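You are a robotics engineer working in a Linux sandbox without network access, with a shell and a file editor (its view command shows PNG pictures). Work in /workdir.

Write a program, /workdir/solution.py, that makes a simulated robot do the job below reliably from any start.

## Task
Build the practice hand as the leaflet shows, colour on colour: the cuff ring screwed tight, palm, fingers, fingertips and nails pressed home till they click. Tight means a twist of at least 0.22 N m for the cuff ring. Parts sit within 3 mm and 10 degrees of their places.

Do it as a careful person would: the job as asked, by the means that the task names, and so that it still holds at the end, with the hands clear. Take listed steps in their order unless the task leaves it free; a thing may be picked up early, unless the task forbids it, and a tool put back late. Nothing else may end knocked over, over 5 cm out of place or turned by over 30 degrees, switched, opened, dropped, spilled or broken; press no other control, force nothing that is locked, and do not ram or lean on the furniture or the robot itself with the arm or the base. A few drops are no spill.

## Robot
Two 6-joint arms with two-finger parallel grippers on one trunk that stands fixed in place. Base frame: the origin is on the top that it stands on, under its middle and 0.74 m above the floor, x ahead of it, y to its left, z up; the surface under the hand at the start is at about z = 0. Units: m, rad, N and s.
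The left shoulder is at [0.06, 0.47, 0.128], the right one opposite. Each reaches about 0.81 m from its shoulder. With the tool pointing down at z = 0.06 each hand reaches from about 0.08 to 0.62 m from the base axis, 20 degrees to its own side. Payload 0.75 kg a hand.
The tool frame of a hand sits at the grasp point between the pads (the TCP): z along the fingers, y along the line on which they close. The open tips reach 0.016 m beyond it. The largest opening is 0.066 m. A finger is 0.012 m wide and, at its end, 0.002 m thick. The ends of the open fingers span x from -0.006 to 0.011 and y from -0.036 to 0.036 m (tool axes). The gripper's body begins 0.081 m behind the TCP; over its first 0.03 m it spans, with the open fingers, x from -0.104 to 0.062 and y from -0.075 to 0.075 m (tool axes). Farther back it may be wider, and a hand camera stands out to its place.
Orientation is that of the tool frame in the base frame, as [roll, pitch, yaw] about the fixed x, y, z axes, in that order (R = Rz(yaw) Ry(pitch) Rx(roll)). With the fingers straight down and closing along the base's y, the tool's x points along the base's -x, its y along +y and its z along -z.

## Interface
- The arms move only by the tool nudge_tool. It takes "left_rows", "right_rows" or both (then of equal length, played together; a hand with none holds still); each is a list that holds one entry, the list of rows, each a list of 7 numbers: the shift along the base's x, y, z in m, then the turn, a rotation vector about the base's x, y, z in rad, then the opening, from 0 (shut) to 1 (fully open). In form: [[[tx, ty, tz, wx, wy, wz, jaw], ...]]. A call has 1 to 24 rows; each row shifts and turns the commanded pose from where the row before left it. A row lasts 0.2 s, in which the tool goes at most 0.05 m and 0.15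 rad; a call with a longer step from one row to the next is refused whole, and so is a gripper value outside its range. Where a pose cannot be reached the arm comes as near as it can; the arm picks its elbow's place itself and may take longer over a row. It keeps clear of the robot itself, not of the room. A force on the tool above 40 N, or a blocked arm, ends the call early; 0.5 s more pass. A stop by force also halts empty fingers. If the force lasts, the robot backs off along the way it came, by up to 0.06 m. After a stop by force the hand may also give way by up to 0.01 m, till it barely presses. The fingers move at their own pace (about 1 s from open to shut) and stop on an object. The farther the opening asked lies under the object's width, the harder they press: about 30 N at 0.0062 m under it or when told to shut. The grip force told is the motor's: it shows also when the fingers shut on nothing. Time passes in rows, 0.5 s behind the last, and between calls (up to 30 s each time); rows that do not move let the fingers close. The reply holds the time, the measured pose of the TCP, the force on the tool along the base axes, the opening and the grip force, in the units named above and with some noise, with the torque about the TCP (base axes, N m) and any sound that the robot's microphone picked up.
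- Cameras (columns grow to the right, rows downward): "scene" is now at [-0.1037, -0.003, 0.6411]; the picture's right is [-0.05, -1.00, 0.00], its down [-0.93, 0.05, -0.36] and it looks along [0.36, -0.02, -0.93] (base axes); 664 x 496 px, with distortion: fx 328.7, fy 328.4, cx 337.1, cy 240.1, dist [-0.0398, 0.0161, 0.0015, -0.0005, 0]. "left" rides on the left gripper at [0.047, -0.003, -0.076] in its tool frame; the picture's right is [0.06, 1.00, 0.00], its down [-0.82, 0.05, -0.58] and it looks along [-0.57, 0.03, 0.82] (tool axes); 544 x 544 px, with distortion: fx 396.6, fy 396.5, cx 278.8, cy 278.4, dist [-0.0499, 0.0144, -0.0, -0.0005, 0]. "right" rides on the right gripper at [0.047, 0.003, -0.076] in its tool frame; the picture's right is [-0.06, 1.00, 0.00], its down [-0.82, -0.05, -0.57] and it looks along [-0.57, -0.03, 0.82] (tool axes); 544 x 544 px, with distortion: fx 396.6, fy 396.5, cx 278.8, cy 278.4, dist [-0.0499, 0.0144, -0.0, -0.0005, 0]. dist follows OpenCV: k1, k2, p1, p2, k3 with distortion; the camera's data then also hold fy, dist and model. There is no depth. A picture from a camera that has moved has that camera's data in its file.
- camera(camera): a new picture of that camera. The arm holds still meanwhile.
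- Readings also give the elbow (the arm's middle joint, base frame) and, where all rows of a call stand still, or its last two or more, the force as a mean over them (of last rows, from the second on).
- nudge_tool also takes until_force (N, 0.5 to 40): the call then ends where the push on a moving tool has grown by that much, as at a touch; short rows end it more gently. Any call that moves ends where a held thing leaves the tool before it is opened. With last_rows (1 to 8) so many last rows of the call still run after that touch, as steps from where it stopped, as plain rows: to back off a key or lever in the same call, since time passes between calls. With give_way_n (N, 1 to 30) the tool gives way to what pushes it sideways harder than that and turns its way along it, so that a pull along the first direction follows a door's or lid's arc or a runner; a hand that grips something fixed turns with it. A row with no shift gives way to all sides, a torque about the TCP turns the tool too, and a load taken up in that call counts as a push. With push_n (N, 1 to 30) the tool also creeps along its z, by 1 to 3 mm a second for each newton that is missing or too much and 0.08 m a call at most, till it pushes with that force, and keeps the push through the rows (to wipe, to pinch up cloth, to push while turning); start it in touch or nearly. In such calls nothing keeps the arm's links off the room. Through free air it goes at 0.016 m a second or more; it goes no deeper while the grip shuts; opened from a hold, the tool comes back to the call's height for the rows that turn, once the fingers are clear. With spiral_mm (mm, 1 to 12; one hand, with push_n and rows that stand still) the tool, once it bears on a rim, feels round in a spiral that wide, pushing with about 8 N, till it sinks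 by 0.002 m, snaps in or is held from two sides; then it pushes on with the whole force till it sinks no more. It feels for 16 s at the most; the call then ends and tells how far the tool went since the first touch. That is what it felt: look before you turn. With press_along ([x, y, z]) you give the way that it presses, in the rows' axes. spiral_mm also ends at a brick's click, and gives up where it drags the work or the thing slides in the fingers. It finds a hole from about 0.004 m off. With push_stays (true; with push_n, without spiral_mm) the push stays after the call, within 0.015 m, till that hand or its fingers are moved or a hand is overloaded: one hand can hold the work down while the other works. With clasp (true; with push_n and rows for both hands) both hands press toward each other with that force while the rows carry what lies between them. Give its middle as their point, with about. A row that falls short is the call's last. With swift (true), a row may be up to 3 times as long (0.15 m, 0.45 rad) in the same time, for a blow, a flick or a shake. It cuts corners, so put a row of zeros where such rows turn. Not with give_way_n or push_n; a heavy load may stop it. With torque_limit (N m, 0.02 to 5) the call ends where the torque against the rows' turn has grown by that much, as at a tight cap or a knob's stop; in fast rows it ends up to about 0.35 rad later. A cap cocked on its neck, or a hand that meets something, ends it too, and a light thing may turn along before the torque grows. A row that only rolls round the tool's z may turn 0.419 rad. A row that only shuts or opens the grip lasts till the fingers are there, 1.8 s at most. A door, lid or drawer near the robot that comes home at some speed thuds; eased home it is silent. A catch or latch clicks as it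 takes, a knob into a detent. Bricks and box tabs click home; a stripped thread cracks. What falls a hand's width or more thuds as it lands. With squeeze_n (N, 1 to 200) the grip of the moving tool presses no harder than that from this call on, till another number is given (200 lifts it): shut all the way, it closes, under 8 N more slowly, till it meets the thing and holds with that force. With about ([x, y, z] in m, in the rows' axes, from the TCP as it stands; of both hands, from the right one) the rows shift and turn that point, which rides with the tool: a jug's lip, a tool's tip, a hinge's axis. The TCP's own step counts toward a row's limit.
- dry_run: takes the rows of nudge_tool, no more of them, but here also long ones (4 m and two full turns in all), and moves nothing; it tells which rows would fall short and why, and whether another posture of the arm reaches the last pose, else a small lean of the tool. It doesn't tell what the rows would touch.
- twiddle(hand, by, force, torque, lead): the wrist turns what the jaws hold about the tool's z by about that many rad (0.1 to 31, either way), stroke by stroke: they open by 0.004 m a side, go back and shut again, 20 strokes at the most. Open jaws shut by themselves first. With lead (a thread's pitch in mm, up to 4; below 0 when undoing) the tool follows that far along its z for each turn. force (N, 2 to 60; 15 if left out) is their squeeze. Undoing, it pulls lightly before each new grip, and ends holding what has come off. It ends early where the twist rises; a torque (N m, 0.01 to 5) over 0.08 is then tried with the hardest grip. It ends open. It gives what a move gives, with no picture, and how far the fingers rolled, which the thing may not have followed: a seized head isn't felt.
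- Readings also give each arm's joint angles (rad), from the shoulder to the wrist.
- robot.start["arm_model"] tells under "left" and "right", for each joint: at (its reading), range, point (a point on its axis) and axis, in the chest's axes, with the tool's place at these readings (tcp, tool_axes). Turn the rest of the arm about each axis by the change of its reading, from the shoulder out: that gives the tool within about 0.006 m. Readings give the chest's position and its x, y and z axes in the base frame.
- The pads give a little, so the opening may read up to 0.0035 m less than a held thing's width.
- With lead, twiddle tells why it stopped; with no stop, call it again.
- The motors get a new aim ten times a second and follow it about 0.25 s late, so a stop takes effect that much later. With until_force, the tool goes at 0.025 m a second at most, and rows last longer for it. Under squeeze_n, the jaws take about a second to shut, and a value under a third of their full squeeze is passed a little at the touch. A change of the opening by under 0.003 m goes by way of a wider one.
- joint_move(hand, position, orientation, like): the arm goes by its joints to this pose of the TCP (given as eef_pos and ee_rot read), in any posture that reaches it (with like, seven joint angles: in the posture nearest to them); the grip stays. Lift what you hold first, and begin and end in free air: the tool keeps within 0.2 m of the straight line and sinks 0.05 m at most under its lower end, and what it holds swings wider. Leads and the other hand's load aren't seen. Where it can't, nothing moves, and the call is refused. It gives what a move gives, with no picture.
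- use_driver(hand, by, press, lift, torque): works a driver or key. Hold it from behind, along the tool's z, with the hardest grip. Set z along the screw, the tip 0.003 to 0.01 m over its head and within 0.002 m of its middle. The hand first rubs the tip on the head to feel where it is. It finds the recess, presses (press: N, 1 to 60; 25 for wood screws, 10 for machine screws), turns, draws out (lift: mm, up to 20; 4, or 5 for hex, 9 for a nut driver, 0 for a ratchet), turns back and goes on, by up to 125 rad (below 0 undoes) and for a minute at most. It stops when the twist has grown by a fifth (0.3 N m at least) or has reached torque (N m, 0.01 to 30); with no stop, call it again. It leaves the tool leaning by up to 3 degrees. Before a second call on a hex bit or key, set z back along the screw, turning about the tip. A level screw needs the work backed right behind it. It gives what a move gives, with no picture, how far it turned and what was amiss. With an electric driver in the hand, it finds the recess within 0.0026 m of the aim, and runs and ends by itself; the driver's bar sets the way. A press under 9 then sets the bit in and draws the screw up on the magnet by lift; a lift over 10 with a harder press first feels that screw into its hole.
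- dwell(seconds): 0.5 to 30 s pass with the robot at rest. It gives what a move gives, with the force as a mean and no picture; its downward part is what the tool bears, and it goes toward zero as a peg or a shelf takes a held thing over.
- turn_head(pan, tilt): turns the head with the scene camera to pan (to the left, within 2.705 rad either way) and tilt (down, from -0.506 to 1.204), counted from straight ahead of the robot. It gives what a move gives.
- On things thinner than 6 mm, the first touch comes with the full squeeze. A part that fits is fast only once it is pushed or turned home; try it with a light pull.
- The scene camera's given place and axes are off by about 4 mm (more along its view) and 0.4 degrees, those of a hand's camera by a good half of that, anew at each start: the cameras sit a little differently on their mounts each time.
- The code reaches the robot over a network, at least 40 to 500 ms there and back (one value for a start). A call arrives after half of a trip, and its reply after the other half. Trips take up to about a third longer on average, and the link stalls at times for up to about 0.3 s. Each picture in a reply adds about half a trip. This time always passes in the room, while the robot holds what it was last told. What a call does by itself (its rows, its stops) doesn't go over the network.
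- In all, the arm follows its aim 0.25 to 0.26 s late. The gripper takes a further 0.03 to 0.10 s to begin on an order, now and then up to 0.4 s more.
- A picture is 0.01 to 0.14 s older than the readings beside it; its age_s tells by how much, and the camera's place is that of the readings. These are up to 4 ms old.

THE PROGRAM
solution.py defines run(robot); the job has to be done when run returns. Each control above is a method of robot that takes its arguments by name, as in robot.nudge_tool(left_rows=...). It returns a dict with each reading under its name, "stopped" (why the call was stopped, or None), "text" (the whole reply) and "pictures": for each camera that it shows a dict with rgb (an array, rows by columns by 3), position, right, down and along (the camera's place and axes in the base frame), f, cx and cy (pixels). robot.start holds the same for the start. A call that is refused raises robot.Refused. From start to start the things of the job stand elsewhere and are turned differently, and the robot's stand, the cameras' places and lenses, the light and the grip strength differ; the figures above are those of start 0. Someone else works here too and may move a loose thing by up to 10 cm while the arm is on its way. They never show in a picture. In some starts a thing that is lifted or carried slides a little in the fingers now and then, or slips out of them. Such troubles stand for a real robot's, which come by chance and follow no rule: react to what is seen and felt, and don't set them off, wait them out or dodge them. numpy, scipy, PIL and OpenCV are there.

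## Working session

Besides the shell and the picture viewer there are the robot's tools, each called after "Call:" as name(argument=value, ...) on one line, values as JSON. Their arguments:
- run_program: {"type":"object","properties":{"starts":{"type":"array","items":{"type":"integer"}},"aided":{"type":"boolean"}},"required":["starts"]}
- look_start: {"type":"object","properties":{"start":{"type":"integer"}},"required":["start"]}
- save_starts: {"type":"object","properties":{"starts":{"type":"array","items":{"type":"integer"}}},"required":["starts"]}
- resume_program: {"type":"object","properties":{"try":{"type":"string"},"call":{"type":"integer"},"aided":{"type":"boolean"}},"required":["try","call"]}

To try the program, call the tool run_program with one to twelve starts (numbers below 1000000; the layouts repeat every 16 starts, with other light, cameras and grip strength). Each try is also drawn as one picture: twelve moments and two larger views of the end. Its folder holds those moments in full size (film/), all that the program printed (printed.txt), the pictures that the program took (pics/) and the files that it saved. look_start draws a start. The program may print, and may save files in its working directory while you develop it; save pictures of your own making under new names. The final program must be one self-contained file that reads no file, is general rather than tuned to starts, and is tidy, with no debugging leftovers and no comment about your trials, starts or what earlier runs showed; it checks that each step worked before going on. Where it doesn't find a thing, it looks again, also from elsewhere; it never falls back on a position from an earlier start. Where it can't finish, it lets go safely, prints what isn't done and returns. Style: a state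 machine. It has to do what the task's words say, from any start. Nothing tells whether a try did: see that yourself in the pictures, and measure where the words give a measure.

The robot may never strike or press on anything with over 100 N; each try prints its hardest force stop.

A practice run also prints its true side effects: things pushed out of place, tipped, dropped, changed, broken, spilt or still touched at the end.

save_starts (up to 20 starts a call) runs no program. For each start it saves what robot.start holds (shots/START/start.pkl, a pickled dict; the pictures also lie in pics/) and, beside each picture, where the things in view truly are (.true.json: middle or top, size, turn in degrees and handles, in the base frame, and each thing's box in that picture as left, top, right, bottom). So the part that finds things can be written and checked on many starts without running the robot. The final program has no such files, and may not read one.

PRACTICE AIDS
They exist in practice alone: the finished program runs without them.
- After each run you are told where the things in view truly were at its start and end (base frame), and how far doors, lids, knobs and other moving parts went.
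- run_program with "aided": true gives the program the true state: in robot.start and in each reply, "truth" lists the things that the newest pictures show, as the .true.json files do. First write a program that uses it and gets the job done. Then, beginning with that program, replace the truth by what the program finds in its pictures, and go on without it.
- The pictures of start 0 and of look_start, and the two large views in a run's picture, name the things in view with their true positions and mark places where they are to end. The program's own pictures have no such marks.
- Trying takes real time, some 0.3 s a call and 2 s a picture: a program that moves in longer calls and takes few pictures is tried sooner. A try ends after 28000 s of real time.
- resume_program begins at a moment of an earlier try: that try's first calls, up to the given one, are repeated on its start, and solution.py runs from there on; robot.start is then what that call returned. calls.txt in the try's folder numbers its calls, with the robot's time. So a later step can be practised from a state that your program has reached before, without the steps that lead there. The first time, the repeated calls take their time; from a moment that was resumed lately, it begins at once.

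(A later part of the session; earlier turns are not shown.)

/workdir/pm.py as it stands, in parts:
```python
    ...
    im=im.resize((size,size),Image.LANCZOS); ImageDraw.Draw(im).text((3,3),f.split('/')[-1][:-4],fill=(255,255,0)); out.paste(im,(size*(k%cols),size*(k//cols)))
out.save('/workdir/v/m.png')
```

View /workdir/runs/052_start2003/film.png

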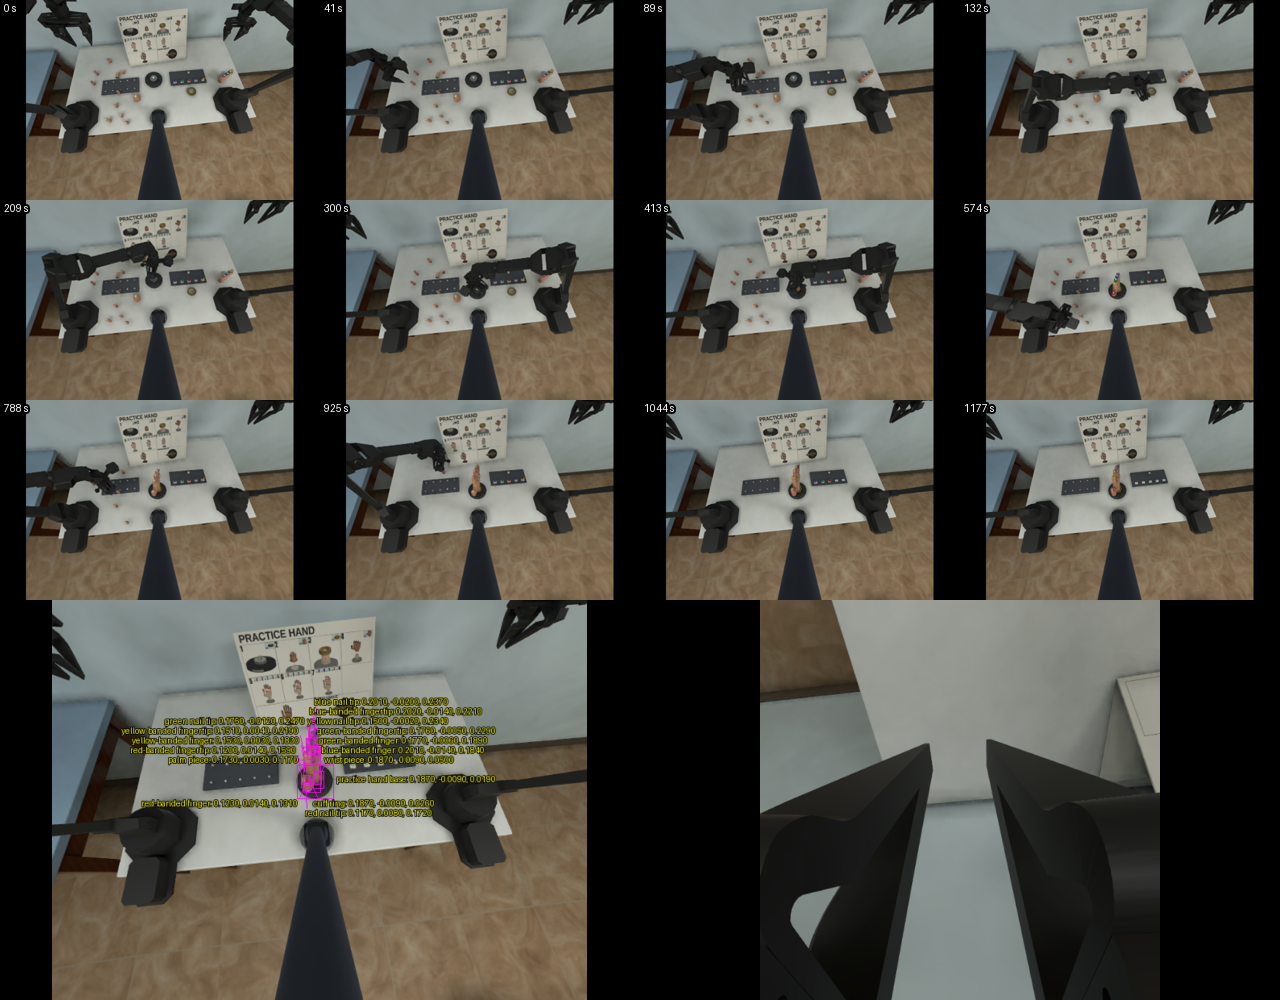

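```bash
cd /workdir && cat > fin.py <<'E'
"""fin.py RUNGLOB: last scene frame zoomed on the hand + the last hand-camera picture"""
import glob,sys,re,os,cv2,numpy as np
tiles=[]
for d in sorted(glob.glob('/workdir/runs/'+sys.argv[1])):
    f=sorted(glob.glob(d+'/film/11_*.png'))[0]
    im=cv2.imread(f); s=im.astype(int)
    skin=((s[...,2]-s[...,0]>35)&(s[...,2]>110)).astype(np.uint8)
    h,w=skin.shape; m=np.zeros_like(skin); m[int(h*.25):int(h*.6),int(w*.33):int(w*.72)]=1
    n,l,st,c=cv2.connectedComponentsWithStats(skin*m)
    k=1+st[1:,4].argmax(); x,y=c[k].astype(int)
    t=cv2.resize(im[max(y-60,0):y+60,x-60:x+60],(380,380),interpolation=cv2.INTER_CUBIC)
    cv2.putText(t,d[-4:],(4,18),0,.6,(0,255,255),2); tiles.append(t)
while len(tiles)%5: tiles.append(np.zeros_like(tiles[0]))
cv2.imwrite('/workdir/v/m.png',np.vstack([np.hstack(tiles[i:i+5]) for i in range(0,len(tiles),5)]))
E
python3 fin.py '052*'; for d in runs/052*; do echo $d $(ls $d/pics/*.png | wc -l) $(ls $d/pics/*.png | sort -V | tail -3 | xargs -n1 basename); done; cat pm.py | head -30
```

```text
runs/052_start2000 154 750_right.png 753_right.png 762_right.png
runs/052_start2001 166 864_right.png 867_right.png 878_right.png
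runs/052_start2002 238 954_left.png 957_left.png 970_left.png
runs/052_start2003 174 802_right.png 805_right.png 820_right.png
runs/052_start2004 154 742_right.png 745_right.png 757_right.png
runs/052_start2005 159 778_right.png 781_right.png 793_right.png
runs/052_start2006 158 778_right.png 780_right.png 789_right.png
runs/052_start2007 157 765_right.png 768_right.png 777_right.png
runs/052_start2008 152 724_right.png 726_right.png 739_right.png
runs/052_start2009 156 756_right.png 758_right.png 771_right.png
"""pm.py RUN n n n ...: montage of the program's own pictures"""
import sys,glob,numpy as np
from PIL import Image,ImageDraw
run=glob.glob('/workdir/runs/'+sys.argv[1])[0]; a=sys.argv[2:]; size=400; cols=4; crop=None
if '-s' in a: k=a.index('-s'); size=int(a[k+1]); del a[k:k+2]
if '-c' in a: k=a.index('-c'); cols=int(a[k+1]); del a[k:k+2]
if '-z' in a: k=a.index('-z'); crop=[int(x) for x in a[k+1].split(',')]; del a[k:k+2]
F=sorted(glob.glob(run+'/pics/*.png'),key=lambda f:int(f.split('/')[-1].split('_')[0])); N=[int(f.split('/')[-1].split('_')[0]) for f in F]; pick=[]
for x in a:
    lo,hi=(x.split('-')+[x])[:2]; pick+=[f for f,n in zip(F,N) if int(lo)<=n<=int(hi)]
out=Image.new('RGB',(size*min(cols,len(pick)),size*-(-len(pick)//cols)))
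for k,f in enumerate(pick):
    im=Image.open(f).convert('RGB')
    if crop: im=im.crop(crop)
    if 'scene' not in f: im=im.rotate(180)
    im=im.resize((size,size),Image.LANCZOS); ImageDraw.Draw(im).text((3,3),f.split('/')[-1][:-4],fill=(255,255,0)); out.paste(im,(size*(k%cols),size*(k//cols)))
out.save('/workdir/v/m.png')
```

View /workdir/v/m.png

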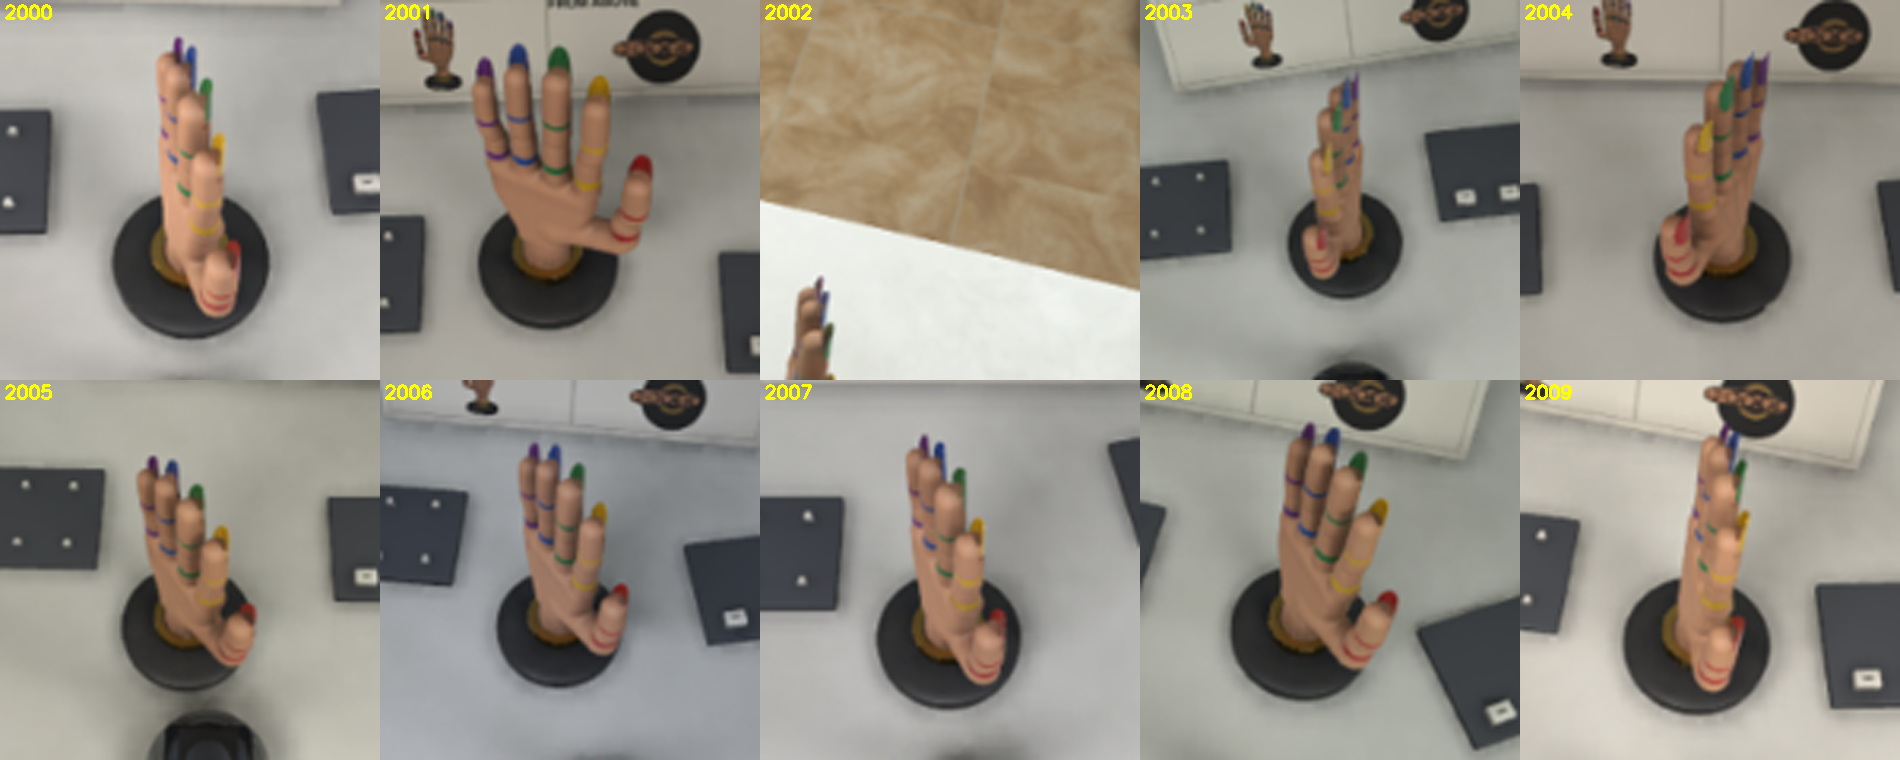

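```bash
cd /workdir && cat > fin2.py <<'E'
"""fin2.py RUNGLOB: for each run, the late hand-camera picture with most purple beside skin and blue/green"""
import glob,sys,cv2,numpy as np
tiles=[]
for d in sorted(glob.glob('/workdir/runs/'+sys.argv[1])):
    F=sorted([f for f in glob.glob(d+'/pics/*.png') if 'scene' not in f],key=lambda f:int(f.split('/')[-1].split('_')[0]))[-34:]
    best=(0,None,None)
    for f in F:
        im=cv2.imread(f); hsv=cv2.cvtColor(im,cv2.COLOR_BGR2HSV)
        p=((hsv[...,0]>128)&(hsv[...,0]<158)&(hsv[...,1]>90)&(hsv[...,2]>40)).astype(np.uint8)
        skin=((hsv[...,0]<16)&(hsv[...,1]>60)&(hsv[...,1]<150)&(hsv[...,2]>80)).astype(np.uint8)
        n,l,st,c=cv2.connectedComponentsWithStats(p)
        if n<2: continue
        k=1+st[1:,4].argmax(); x,y=c[k].astype(int)
        near=skin[max(y-70,0):y+70,max(x-70,0):x+70].sum()
        dark=(hsv[max(y-40,0):y+40,max(x-30,0):x+30,2]<45).mean()
        s=min(st[k,4],1500)*min(near,5000)*(1-dark)**4
        if s>best[0]: best=(s,f,(x,y))
    im=cv2.copyMakeBorder(cv2.imread(best[1]),150,150,150,150,0); x,y=best[2]
    t=cv2.resize(cv2.rotate(im[y+10:y+230,x+40:x+260],cv2.ROTATE_180),(380,380),interpolation=cv2.INTER_CUBIC)
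    cv2.putText(t,d[-4:]+' '+best[1].split('/')[-1][:-4],(4,18),0,.6,(0,255,255),2); tiles.append(t)
while len(tiles)%5: tiles.append(np.zeros_like(tiles[0]))
cv2.imwrite('/workdir/v/p.png',np.vstack([np.hstack(tiles[i:i+5]) for i in range(0,len(tiles),5)]))
E
python3 fin2.py '052*'; ls runs/052_start2003/pics | grep png | sort -V | tr '\n' ' ' | cut -c1-900; echo; ls runs/052_start2002/pics | grep png | sort -V | grep scene | tr '\n' ' '; echo;  ls runs/052_start2003/pics | grep png | sort -V | grep scene | tr '\n' ' '
```

```text
000_left.png 000_right.png 000_scene.png 001_left.png 003_right.png 008_scene.png 011_left.png 015_right.png 017_scene.png 020_left.png 025_left.png 027_left.png 030_left.png 033_left.png 035_left.png 038_left.png 040_left.png 044_left.png 047_left.png 050_left.png 052_left.png 054_left.png 059_left.png 062_left.png 064_left.png 067_left.png 072_right.png 076_right.png 079_right.png 081_right.png 083_right.png 085_right.png 088_right.png 090_scene.png 093_left.png 095_left.png 100_scene.png 102_left.png 104_left.png 107_left.png 109_left.png 114_right.png 116_scene.png 118_right.png 121_right.png 123_right.png 136_right.png 142_left.png 144_left.png 151_left.png 153_left.png 155_left.png 167_left.png 172_right.png 175_right.png 182_right.png 184_right.png 186_right.png 203_right.png 208_right.png 210_right.png 233_right.png 235_right.png 261_right.png 263_right.png 280_right.png 285_righ

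000_scene.png 008_scene.png 020_scene.png 088_scene.png 286_scene.png 290_scene.png 303_scene.png 344_scene.png 345_scene.png 346_scene.png 357_scene.png 411_scene.png 417_scene.png 421_scene.png 432_scene.png 469_scene.png 
000_scene.png 008_scene.png 017_scene.png 090_scene.png 100_scene.png 116_scene.png 718_scene.png 724_scene.png 
```

View /workdir/v/p.png

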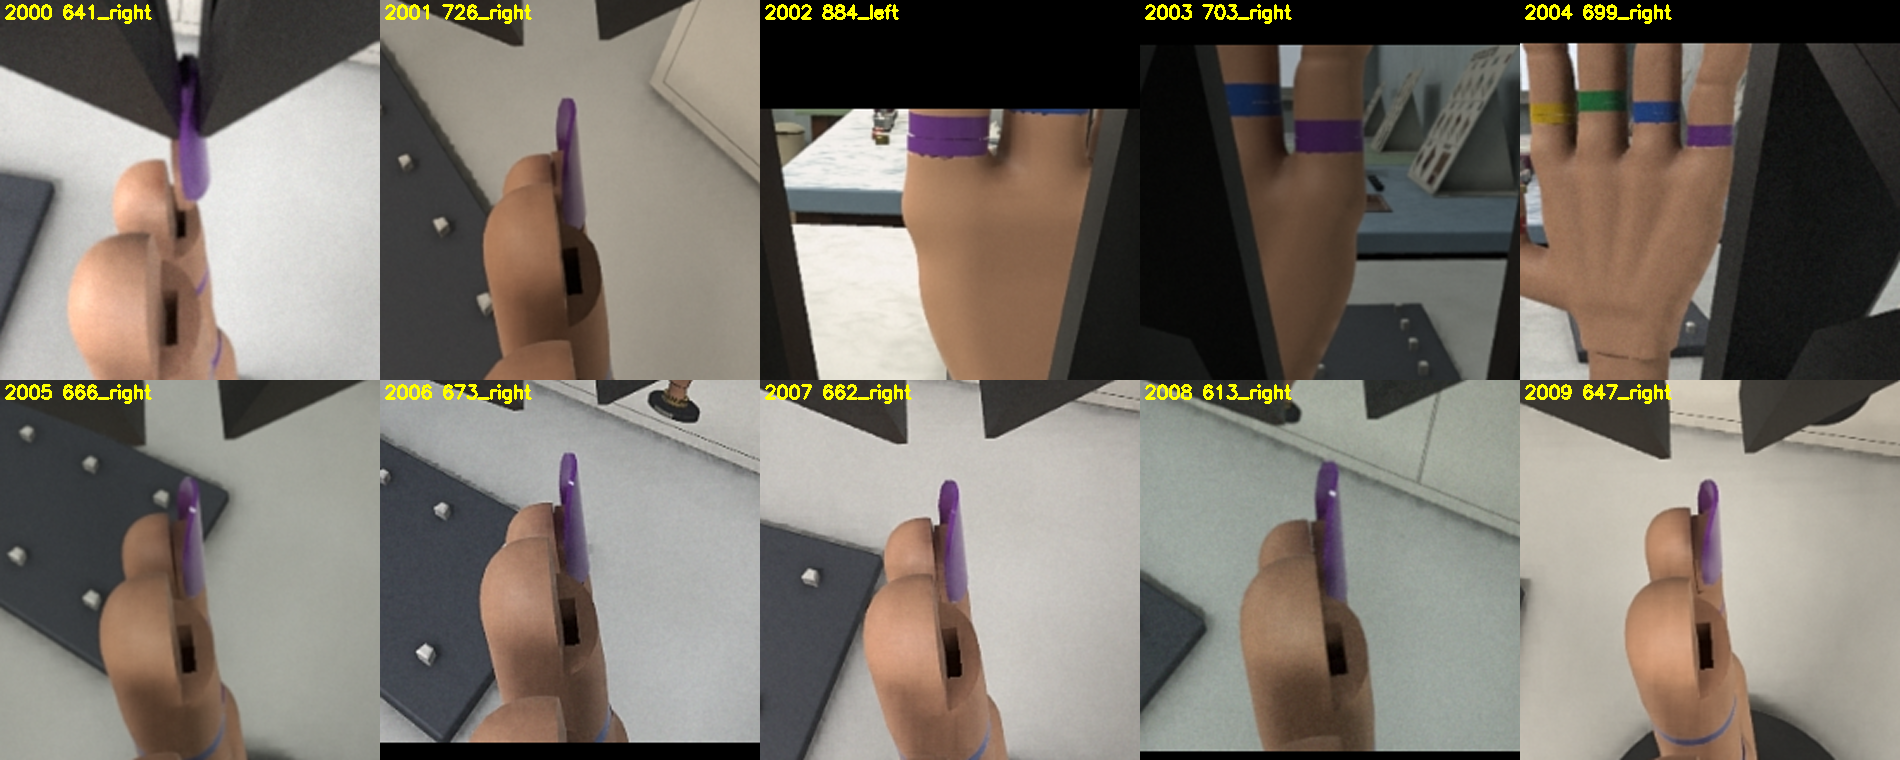

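View /workdir/runs/052_start2002/film.png

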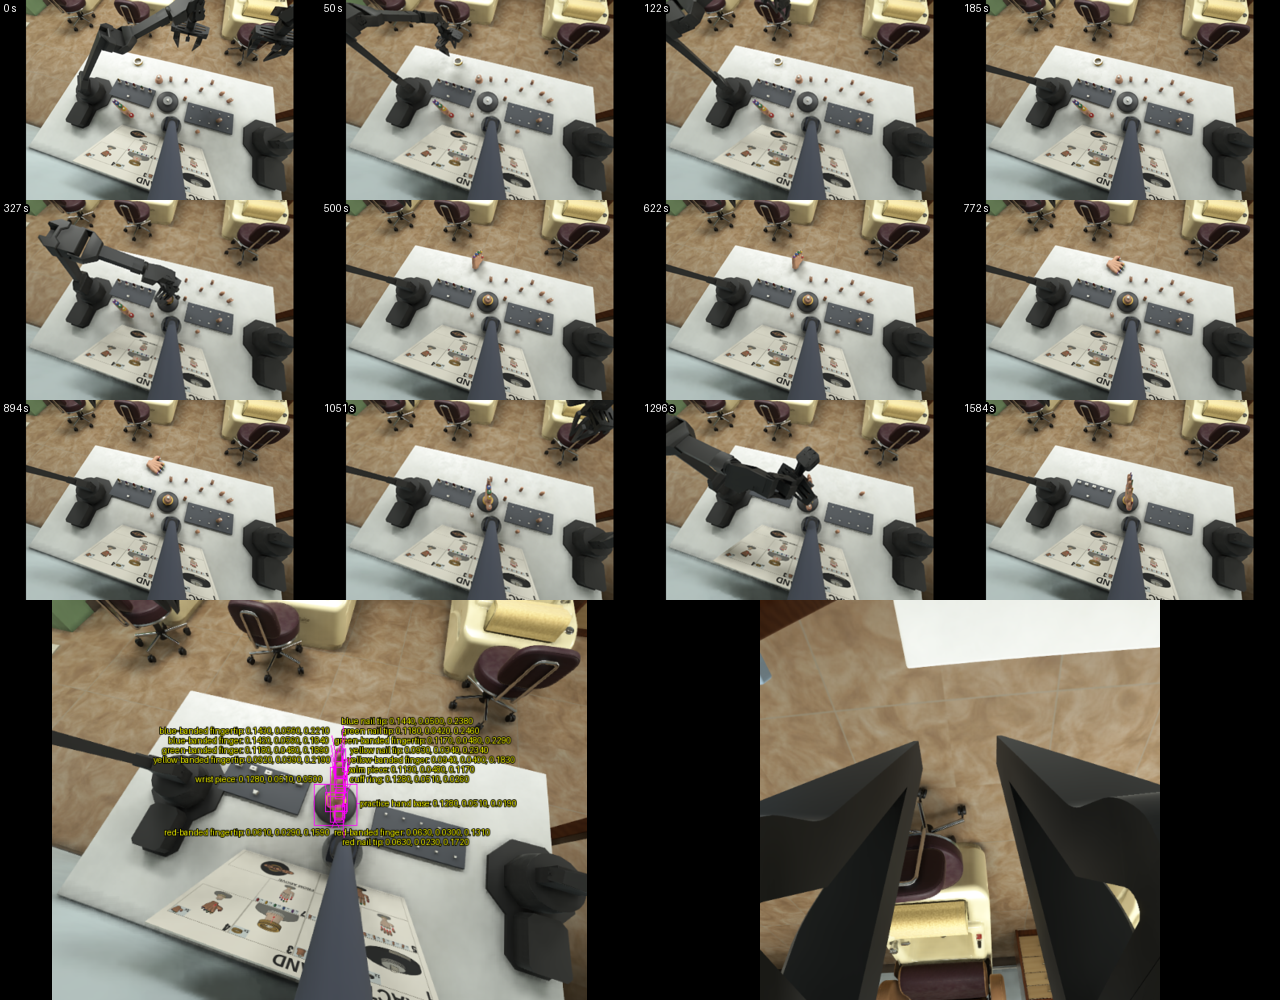

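```bash
cd /workdir && ls runs/052_start2002/pics | grep png | sort -V | awk -F_ '$1>=255 && $1<=480' | tr '\n' ' '; python3 pm.py 052_start2002 262-292 -c 6 -s 300 && cp v/m.png v/m1.png; python3 pm.py 052_start2002 396-424 -c 6 -s 300 && cp v/m.png v/m2.png; python3 pm.py 052_start2003 88-118 -c 6 -s 300 && cp v/m.png v/m3.png; sed -n 84,112p runs/052_start2003/calls.txt | tr '\n' ';'
```

```text
262_left.png 265_left.png 267_left.png 275_left.png 278_left.png 286_scene.png 288_left.png 290_scene.png 292_left.png 295_left.png 297_left.png 301_left.png 303_scene.png 306_left.png 308_left.png 310_left.png 312_left.png 314_left.png 316_left.png 318_left.png 321_left.png 325_right.png 327_right.png 329_right.png 331_right.png 333_right.png 338_left.png 340_left.png 342_left.png 344_scene.png 345_scene.png 346_scene.png 348_left.png 350_left.png 352_left.png 355_left.png 357_scene.png 359_left.png 362_left.png 364_left.png 366_left.png 370_right.png 373_right.png 375_right.png 377_right.png 379_right.png 381_right.png 385_left.png 387_left.png 389_left.png 392_left.png 394_left.png 397_left.png 399_left.png 401_left.png 403_left.png 405_left.png 407_left.png 409_left.png 411_scene.png 414_left.png 417_scene.png 419_left.png 421_scene.png 423_left.png 425_left.png 427_left.png 430_left.png 432_scene.png 434_right.png 436_right.png 438_right.png 440_right.png 442_right.png 445_right.png 448_right.png 450_right.png 455_right.png 459_left.png 461_left.png 464_left.png 466_left.png 469_scene.png 472_left.png 478_right.png 480_right.png 84 234.1 s nudge_tool;85 234.3 s camera;86 236.2 s nudge_tool;87 236.4 s camera;88 242.3 s nudge_tool;89 244.2 s nudge_tool;90 248.2 s nudge_tool;91 248.4 s camera;92 253.1 s nudge_tool;93 253.2 s camera;94 258.3 s nudge_tool;95 258.4 s camera;96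 284.5 s nudge_tool;97 284.6 s camera;98 285.8 s nudge_tool;99 285.9 s camera;100 286.9 s nudge_tool;101 287.8 s nudge_tool;102 288.6 s nudge_tool;103 290.0 s nudge_tool;104 290.9 s nudge_tool;105 296.3 s nudge_tool;106 298.3 s nudge_tool;107 299.1 s nudge_tool;108 300.4 s nudge_tool;109 301.4 s nudge_tool;110 302.4 s nudge_tool;111 302.6 s camera;112 308.5 s nudge_tool;
```

View /workdir/v/m1.png

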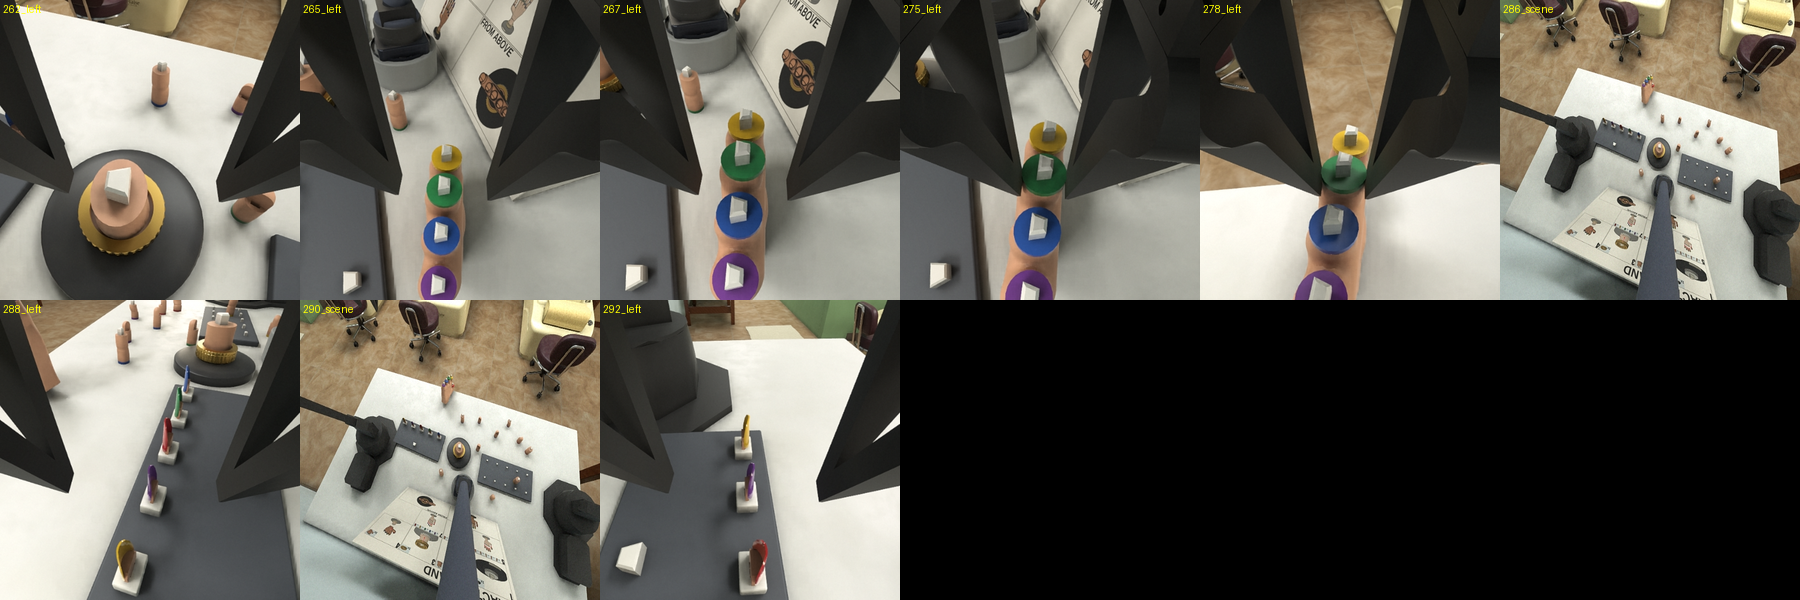

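View /workdir/v/m2.png

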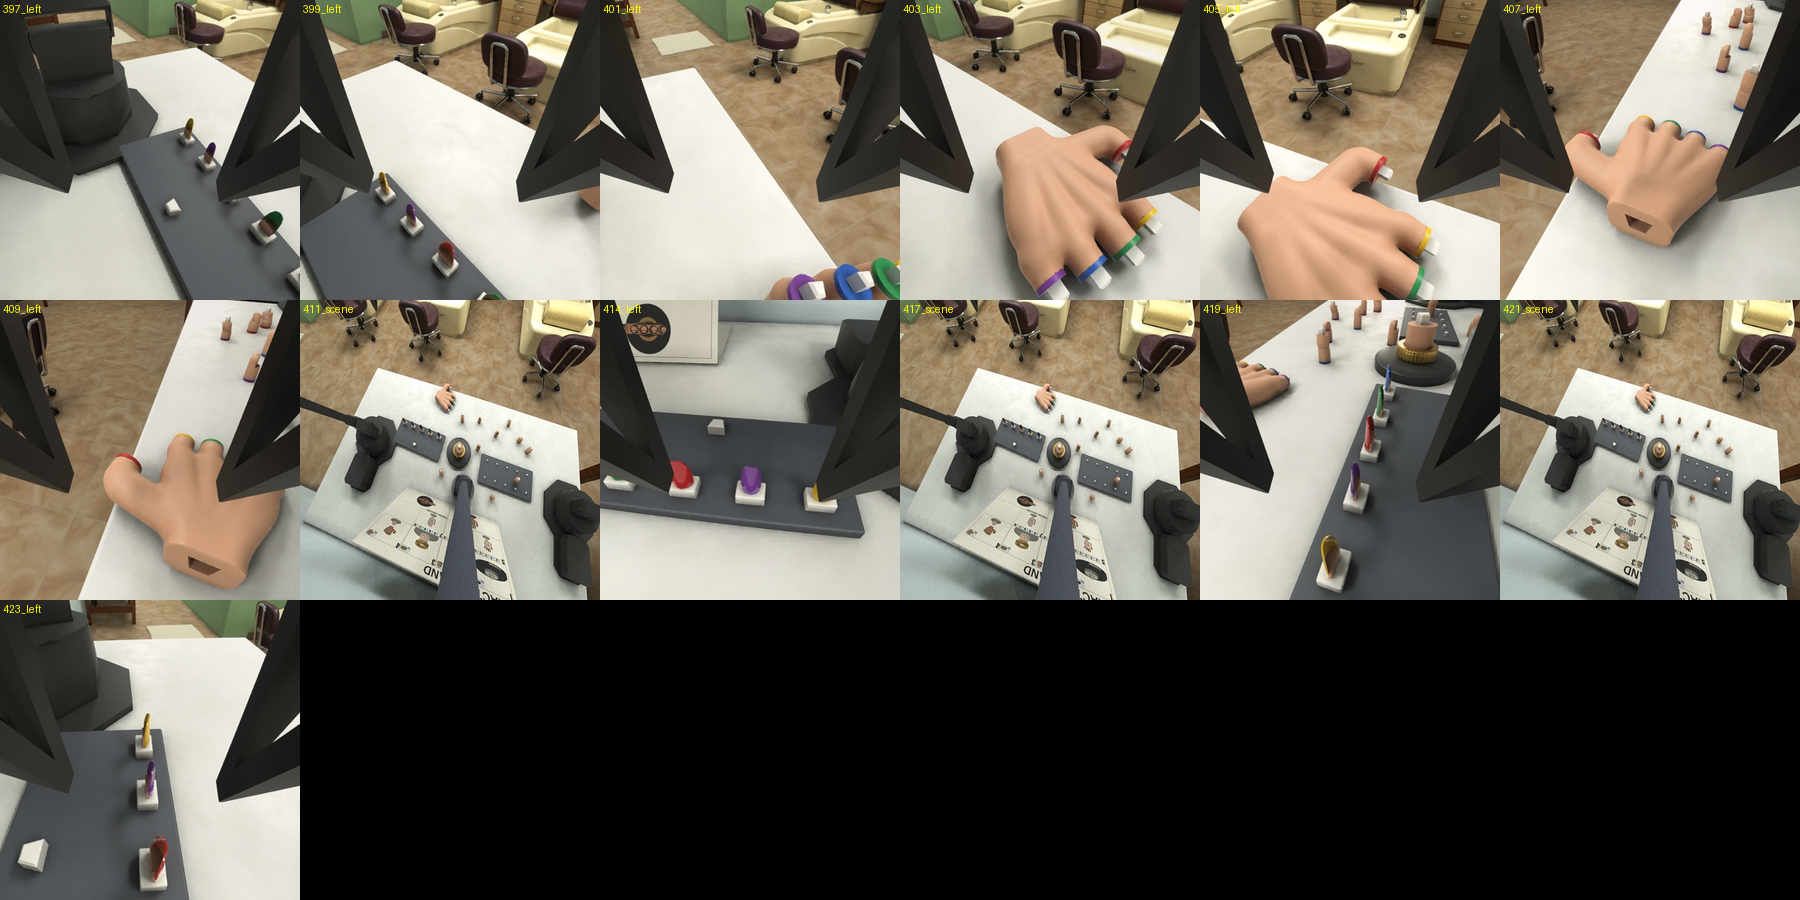

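View /workdir/v/m3.png

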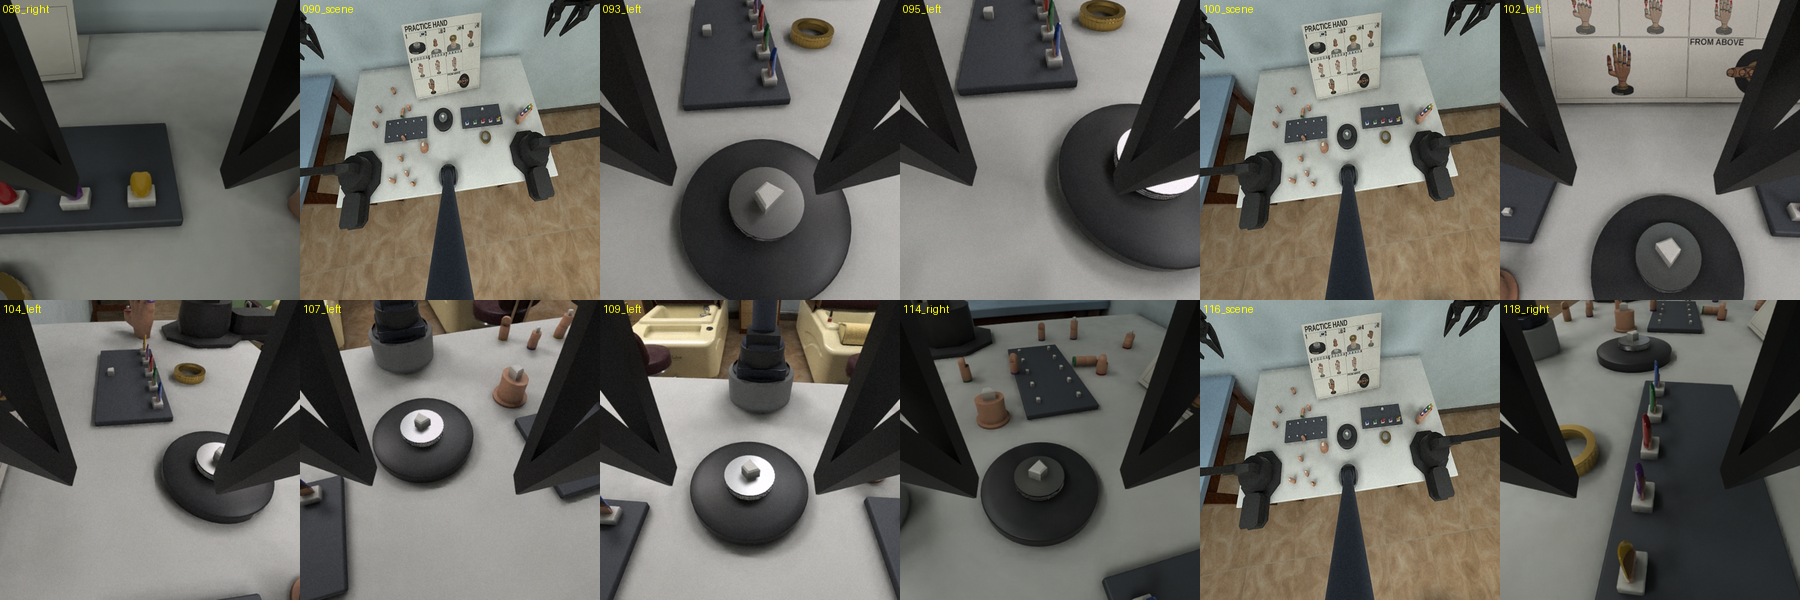

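```bash
cd /workdir && cat src/h_find.py
```

```text
# ---------------------------------------------------------------- finding things

# The leaflet's dark prints: middle and half sizes (mm, from the middle of its lower edge), and darkness.
PRINTS = [(107, 46, 34, 34, 1.0), (-154, 217, 46, 21, 0.9), (-102, 50, 14, 30, 0.6), (-101, 19, 17, 8, 1.0),
          (-88, 287, 115, 10, 0.55), (50, 198, 38, 13, 0.5), (50, 231, 19, 11, 0.6), (-52, 193, 28, 9, 0.45),
          (-52, 226, 11, 14, 0.5), (152, 234, 14, 14, 0.5), (154, 195, 17, 8, 0.45)]


def find_leaflet(view):
    """The leaflet's pose, and how well its prints match there."""
    wide, high, lean = DIM["leaflet"]
    pitch = 8
    x, z = np.meshgrid(np.arange(-26, 27) * pitch, np.arange(pitch, high, pitch))
    dark = sum(d * ramp(1 - np.hypot((x - x0) / a, (z - z0) / b), pitch / b) for x0, z0, a, b, d in PRINTS)
    pattern = cv2.GaussianBlur(-dark.astype(np.float32), (0, 0), 0.8)
    K = np.array([[view.f[0], 0, view.centre[0]], [0, view.f[1], view.centre[1]], [0, 0, 1]])
    grey = view.rgb.mean(-1) + 20
    grey = grey / cv2.morphologyEx(grey, cv2.MORPH_CLOSE, np.ones((41, 41), np.uint8))
    grey = cv2.undistort(cv2.GaussianBlur(grey - 1, (0, 0), 2), K, view.dist)

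    def match(facing, distance):
        T = pose(-distance * level(facing), rot_z(facing + np.pi / 2) @ rot_x(-lean * DEG))
        strip = (inv(view.T) @ T)[:3][:, (0, 2, 3)] @ np.array([[pitch, 0, -100 * pitch], [0, pitch, pitch], [0, 0, 1000]])
        seen = cv2.warpPerspective(grey, K @ strip, (201, len(z)), flags=cv2.INTER_LINEAR | cv2.WARP_INVERSE_MAP)
        scores = cv2.matchTemplate(seen, pattern, cv2.TM_CCOEFF_NORMED)[0]
        return float(scores.max()), facing, distance, T @ pose([(scores.argmax() - 74) * pitch * MM, 0, 0])

    best = max((match(a, d) for a in np.arange(0, 360, 4) * DEG for d in np.arange(0.0, 0.7, 0.012)), key=lambda m: m[0])
    best = max((match(best[1] + a, best[2] + d) for a in np.arange(-4, 5) * DEG for d in np.arange(-6, 7) * 0.003),
               key=lambda m: m[0])
    return best[3], best[0]


CELL = 0.002
GROUND = np.stack(np.meshgrid(np.arange(-0.12, 0.62, CELL), np.arange(-0.62, 0.62, CELL), indexing="ij"), -1)


def from_above(view, image, z):
    points = np.concatenate([GROUND, np.full(GROUND.shape[:2] + (1,), z)], -1)
    uv = view.project(points.reshape(-1, 3)).reshape(GROUND.shape).astype(np.float32)
    return cv2.remap(image.astype(np.float32), uv, None, cv2.INTER_LINEAR)


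def find_slabs(view, world):
    """The poses of the base and of the two boards: dark shapes on the pale table, clear of the robot's feet."""
    dark = 2 * from_above(view, view.mask(DARK), 0.011) - 1
    for T, _, radius in furniture(world)[2:]:
        dark[norm(GROUND - T[:2, 3]) < 0.88 * radius] = -0.2
    patch = np.stack(np.meshgrid(*[np.arange(-78, 79) * CELL] * 2, indexing="ij"), -1)
    found = []
    for half, radius in [(np.array(DIM["board"][:2]) * MM / 2, 0)] * 2 + [(np.zeros(2), DIM["base"][0] * MM)]:
        def gap_to(points, turn):
            return outside(*np.moveaxis(np.abs(points @ rot_z(turn)[:2, :2]) - half, -1, 0)) - radius

        best = (-9,)
        for turn in np.arange(0, 180, 180 if radius else 4) * DEG:
            d = gap_to(patch, turn)
            inside, around = (d < 0) & (d > -0.03), (d > 0.002) & (d < 0.014)
            pattern = (inside / inside.sum() - around / around.sum()).astype(np.float32)
            scores = cv2.filter2D(dark, -1, pattern, borderType=cv2.BORDER_CONSTANT) / 2
            at = np.unravel_index(scores.argmax(), scores.shape)
            best = max(best, (scores[at], turn, at))
        score, turn, at = best
        dark[gap_to(GROUND - GROUND[at], turn) < 0.002] = -1
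        found.append((pose([*GROUND[at], 0], rot_z(turn)), score))
    return found


def tell_boards(view, poses):
    """The poses of the nail board and the finger board; the first is the one that has a side without pegs."""
    specks = cv2.morphologyEx(view.rgb.min(-1), cv2.MORPH_TOPHAT, np.ones((11, 11), np.uint8))
    specks = cv2.dilate(specks, np.ones((5, 5), np.uint8))
    pitch, row = DIM["finger board"]
    pegs = np.array([(k * pitch, row, 14) for k in range(-2, 3)]) * MM

    def dotted(T):
        u, v = np.clip(view.project(carry(T, pegs)), 0, view.size - 1).round().astype(int).T
        return np.median(specks[v, u])

    options = [(a @ pose(turn=rot_z(turn)), b) for a, b in (poses, poses[::-1]) for turn in (0, np.pi)]
    return min(options, key=lambda option: dotted(option[0]))


Blob = namedtuple("Blob", "pixels size length point")


def painted(view, things):
    """Where these things cover the picture."""
    return Drawing(view, things).ranks > 0 if things else np.zeros(view.size[::-1], bool)


def find_blobs(view, known):
    """Colourful patches on the table that no known thing explains: with their sizes in metres."""
    _, strength, light = traits(view.rgb)
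    thin = cv2.morphologyEx(light, cv2.MORPH_BLACKHAT, np.ones((9, 9), np.uint8)) > 0.25
    mask = (view.mask(SKIN) > 0.5) | (strength > np.where(thin, 0.16, 0.28)) & (light > 0.06)
    explained = cv2.dilate(painted(view, known).astype(np.uint8), np.ones((5, 5), np.uint8))
    mask = cv2.morphologyEx((mask & (explained == 0)).astype(np.uint8), cv2.MORPH_OPEN, np.ones((2, 2), np.uint8))
    count, labels, stats, middles = cv2.connectedComponentsWithStats(mask)
    blobs = []
    for k in np.nonzero(stats[1:, 4] >= 12)[0] + 1:
        point = view.on_plane(middles[k], 0.02)[0]
        grain = carry(inv(view.T), point)[2] / view.f[0]
        size = np.sqrt(stats[k, 4]) * grain
        if 0.008 < size < 0.12 and -0.1 < point[0] < 0.58 and abs(point[1]) < 0.52:
            blob = (labels == k).astype(np.uint8)
            around = cv2.dilate(blob, np.ones((13, 13), np.uint8)) > cv2.dilate(blob, np.ones((5, 5), np.uint8))
            if np.percentile(strength[around], 65) < 0.55 * np.median(strength[blob > 0]):
                pixels = np.argwhere(blob)[:, ::-1].astype(np.int32)
                blobs.append(Blob(pixels, size, 2 * cv2.minEnclosingCircle(pixels)[1] * grain, point))
    return blobs


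Guess = namedtuple("Guess", "score name T evidence")
SPINS = np.arange(8) * 45 * DEG
SMALLEST = dict(wrist=0.027, ring=0.009, palm=0.045, finger=0.012, tip=0.012, nail=0.008)    # of a part's blob


@lru_cache(None)
def rests_of(name):
    """The turns in which a part can rest, by kind of rest; those of one kind look nearly alike."""
    shape, kind = shape_of(name), kind_of(name)
    facets = ConvexHull(shape.points).equations

    def lying(side):
        way = level(side)
        reach = -(facets[:, :3] @ shape.middle + facets[:, 3]) / np.maximum(facets[:, :3] @ way, 1e-6)
        up = -facets[reach.argmin(), :3]
        across = np.cross(up, UP) / norm(np.cross(up, UP))
        return np.array([np.cross(across, up), across, up])

    headings = rot_z(np.arange(0, 360, 15) * DEG)
    if kind == "ring":
        return [[np.eye(3)]]
    if kind == "base":
        return [list(rot_z(SPINS))]
    if kind in ("palm", "nail"):
        flat = [[turn @ lying(side)] for side in (-np.pi / 2, np.pi / 2) for turn in headings]
        return flat + [[turn] for turn in headings if kind == "palm"]
    rolls = [lying(side) for side in SPINS]
    return [list(rot_z(SPINS))] + [[turn @ roll for roll in rolls] for turn in headings]


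def ground_under(world, point):
    """The height of the board, of the base's plate or of the table."""
    for name in ("nail board", "finger board", "base"):
        if name in world.things:
            block = world[name].shape.blocks[0]
            x, y = np.abs(carry(inv(world[name].place), point)[:2]) - block[3:5] + block[6]
            if outside(x, y) < block[6]:
                return 2 * block[5]
    return 0.0


def resting(world, view, shape, turn, pixel):
    """The pose in which a part so turned rests with its middle behind this pixel."""
    high = -((shape.points - shape.middle) @ turn[2]).min()
    ground = ground_under(world, view.on_plane(pixel, high + DIM["board"][2] * MM)[0])
    return pose(view.on_plane(pixel, high + ground)[0] - turn @ shape.middle, turn)


def overlap(view, bodies, body):
    """How well the body's colours cover the same in the picture, and stop at its outline."""
    drawing = Drawing(view, bodies)
    owner, stuff = drawing.body[drawing.ranks], drawing.stuff[drawing.ranks]
    own = owner == bodies.index(body)
    near = (cv2.dilate(own.astype(np.uint8), np.ones((25, 25), np.uint8)) > 0) & (own | (stuff != SKIN)) & (stuff != JAW)
    shares = []
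    for kinds in ((SKIN,), (RED, YELLOW, GREEN, BLUE, PURPLE), (GOLD,)):
        drawn = {kind: (own & (stuff == kind))[near] for kind in kinds}
        pairs = [(is_kind, view.mask(kind)[near]) for kind, is_kind in drawn.items() if is_kind.any()]
        if pairs:
            shares.append(sum(seen[is_kind].sum() for is_kind, seen in pairs)
                          / sum(np.maximum(is_kind, seen).sum() for is_kind, seen in pairs))
    return np.mean(shares) if shares else 0.0


def try_poses(view, around, name, poses, shape=None):
    """Fits a part to the picture from each of these poses."""
    guesses = []
    for T in poses:
        upright = tilt_of(T) < 0.2
        thing = Body(shape or shape_of(name), T)
        spread = [0.008, 0.008, 0.0015] + ([1 * DEG, 1 * DEG, 20 * DEG] if upright else [12 * DEG] * 3)
        fit(view, around + [thing], [view.carrier, thing], covariance([1e-6] * 6 + spread), (9, 6, 4, 3, 2, 2))
        score = thing.match * (thing.seen > 15)
        guesses.append(Guess(score + 0.3 * overlap(view, around + [thing], thing), name, thing.T,
                             (thing.match - 0.35) * thing.seen))
    return guesses


def recognise(world, view, around, blob, names):
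    """Which of the named parts the blob is and how it rests, or None."""
    pixel, rough = blob.pixels.mean(0), []
    area = np.zeros(view.size[::-1], np.uint8)
    area[tuple(blob.pixels.T[::-1])] = 1
    area = cv2.dilate(area, np.ones((7, 7), np.uint8)) > 0
    for name in names:
        shape, (colour, _, kind) = shape_of(name), name.rpartition(" ")
        length = (shape.high - shape.low).max()
        mark = PAINT[colour] if colour else GOLD if kind == "ring" else SKIN
        if blob.size < SMALLEST[kind] or blob.size > 1.7 * length or view.mask(mark)[area].sum() < 8:
            continue
        reach = int(25 + 0.5 * abs(length - blob.length) * np.sqrt(len(blob.pixels)) / blob.size)
        for turns in rests_of(name):
            thing = Body(shape, resting(world, view, shape, turns[0], pixel))
            shift, score = slide(view, around + [thing], [thing], min(reach, 100))
            rough.append((score, name, [resting(world, view, shape, turn, pixel + shift) for turn in turns]))
    rough.sort(key=lambda entry: -entry[0])
    tried = [entry for k, entry in enumerate(rough) if k < 3 or k < 60 and len(entry[2]) > 1 and tilt_of(entry[2][0]) < 0.2]
    guesses = [guess for score, name, poses in tried if score > 0.5 * rough[0][0]
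               for guess in try_poses(view, around, name, poses)]
    return max(guesses, key=lambda guess: guess.score, default=None)


def respin(world, view, thing, spins=SPINS):
    """The thing's pose if the picture shows it turned about its own axis, else None."""
    middle = pose(thing.shape.middle * (1, 1, 0))
    poses = thing.place @ middle @ pose(turn=rot_z(spins)) @ inv(middle)
    guesses = try_poses(view, world.backdrop(view, [thing]), thing.name, poses, thing.shape)
    as_thought = [guess.evidence for guess in guesses if norm(gap(guess.T, thing.place)[3:]) < 12 * DEG]
    best = max(guesses, key=lambda guess: guess.evidence)
    return best.T if best.evidence > max(as_thought + [10]) + 3 else None


def recheck(world, view, thing, spread):
    """Looks at a loose part whose spin may be mistaken. Whether it shows, and whether the spin was right."""
    shows, turned = world.look(view, [thing]), None
    if thing.kind in ("base", "wrist", "finger", "tip") and world.riders(thing) == [thing] and thing.on is None:
        turned = respin(world, view, thing)
    if turned is None or norm(carry(turned, thing.shape.middle) - thing.middle) > 0.01:
        return shows, True
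    spin = heading((inv(thing.place) @ turned)[:3, 0])
    middle = pose(thing.shape.middle * (1, 1, 0))
    world.put(thing.name, thing.T @ middle @ pose(turn=rot_z(spin)) @ inv(middle), spread)
    return world.look(view, [thing]), False


# Spreads of a held part's pose, along and about the tool's axes.
GRIPPED = np.array([0.0006, 0.001, 0.0006, 2 * DEG, 2 * DEG, 2 * DEG])
PINCHED = np.array([0.0006, 0.0015, 0.0008, 3 * DEG, 2 * DEG, 4 * DEG])      # a nail, which the jaws may turn a little
CREPT = np.array([0.0005, 0.0001, 0.0005, 0.3 * DEG, 1.2 * DEG, 0.5 * DEG])
OFFERED = np.array([0.001] * 3 + [0.5 * DEG, 2 * DEG, 0.5 * DEG])      # as the other hand sees it
SLID = np.array([0.003, 0.0006, 0.003, 5 * DEG, 7 * DEG, 7 * DEG])
PIVOTED = np.array([0.0002, 0.0004, 0.0002, 1 * DEG, 0.2 * DEG, 1 * DEG])
PADS = np.array([PAD_MIDDLE, 0.0, 0.009])
ACROSS = np.array([0.0, 1.0, 0.0])


def about_pads(T, spread):
    lever = np.eye(6)
    lever[:3, 3:] = np.cross(np.eye(3), T[:3, 3] - PADS).T
    return lever @ covariance(spread) @ lever.T


def held_fit(view, around, thing, drop, turn, spread, reaches):
    """How well a held part fits the picture, and at which pose, starting from one that is dropped and turned."""
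    axis = thing.T[:3, 2]
    body = Body(thing.shape, pose(PADS - drop * axis, rot(turn * DEG)) @ pose(-PADS) @ thing.T, thing.on)
    loose, prior = [thing.on, body], block_diag(1e-12 * np.eye(6), about_pads(body.T, spread))
    starts = [thing.on.T, body.T]
    line_up(view, around + [body], loose, prior, [body])
    fit(view, around + [body], loose, prior, reaches, starts)
    spin = abs(gap(body.T, thing.T)[3:] @ axis) / DEG
    more = overlap(view, around + [body], body) if thing.kind == "nail" else -0.005 * spin
    return body.match * (body.seen > 8) + more, body.T


def pivoted_pose(world, view, nail):
    """A pinched nail hardly slides, but a knock turns it about the pads. Only its length in the picture shows that."""
    around, angles = world.backdrop(view, [nail]), np.arange(-9, 10, 3)
    scores = np.array([held_fit(view, around, nail, 0, angle * ACROSS, PIVOTED, (4, 3, 2, 2))[0] for angle in angles])
    weights = np.exp((scores - 0.006 * np.abs(angles)) / 0.03)
    return pose(PADS, rot_y(weights @ angles / weights.sum() * DEG)) @ pose(-PADS) @ nail.T


def slid_pose(world, view, thing):
    """The pose of a held part if it clearly sits otherwise in the jaws than thought, else None.
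    A nail has too few clear edges to tell that, so there its colours must bear it out."""
    around, axis, nail = world.backdrop(view, [thing]), thing.T[:3, 2], thing.kind == "nail"
    as_thought, near = held_fit(view, around, thing, 0, np.zeros(3), CREPT + (PINCHED if nail else GRIPPED / 2),
                                (8, 6, 4, 3, 2, 2))
    if as_thought < (1.0 if nail else 0.5) or norm((carry(near @ inv(thing.T), PADS) - PADS)[::2]) < 0.0013:
        near = None
    if as_thought > (1.15 if nail else 0.76):
        return near
    if nail:
        starts = [(drop * MM, angle * ACROSS) for drop in (0, 4, 8) for angle in (0, -12, 12, -28, 28)]
    else:
        starts = [(0, way * turn) for way in (-1, 1) for turn in (9 * np.cross(axis, ACROSS), 12 * axis)]
        starts += [(0, way * angle * ACROSS) for way in (-1, 1) for angle in (10, 20, 35, 50)[:2 if as_thought > 0.5 else 4]]
        starts += [(drop * np.ptp(thing.shape.points[:, 2]), np.zeros(3)) for drop in (0, 0.16)]
    score, T = max((held_fit(view, around, thing, *start, SLID * (0.55 if nail else 1), (14, 9, 6, 4, 3, 2, 2)[nail:])
                    for start in starts), key=lambda entry: entry[0])
    return T if score > (max(as_thought + 0.35, 1.0) if nail else max(as_thought + 0.04, thing.least_match)) else near
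```

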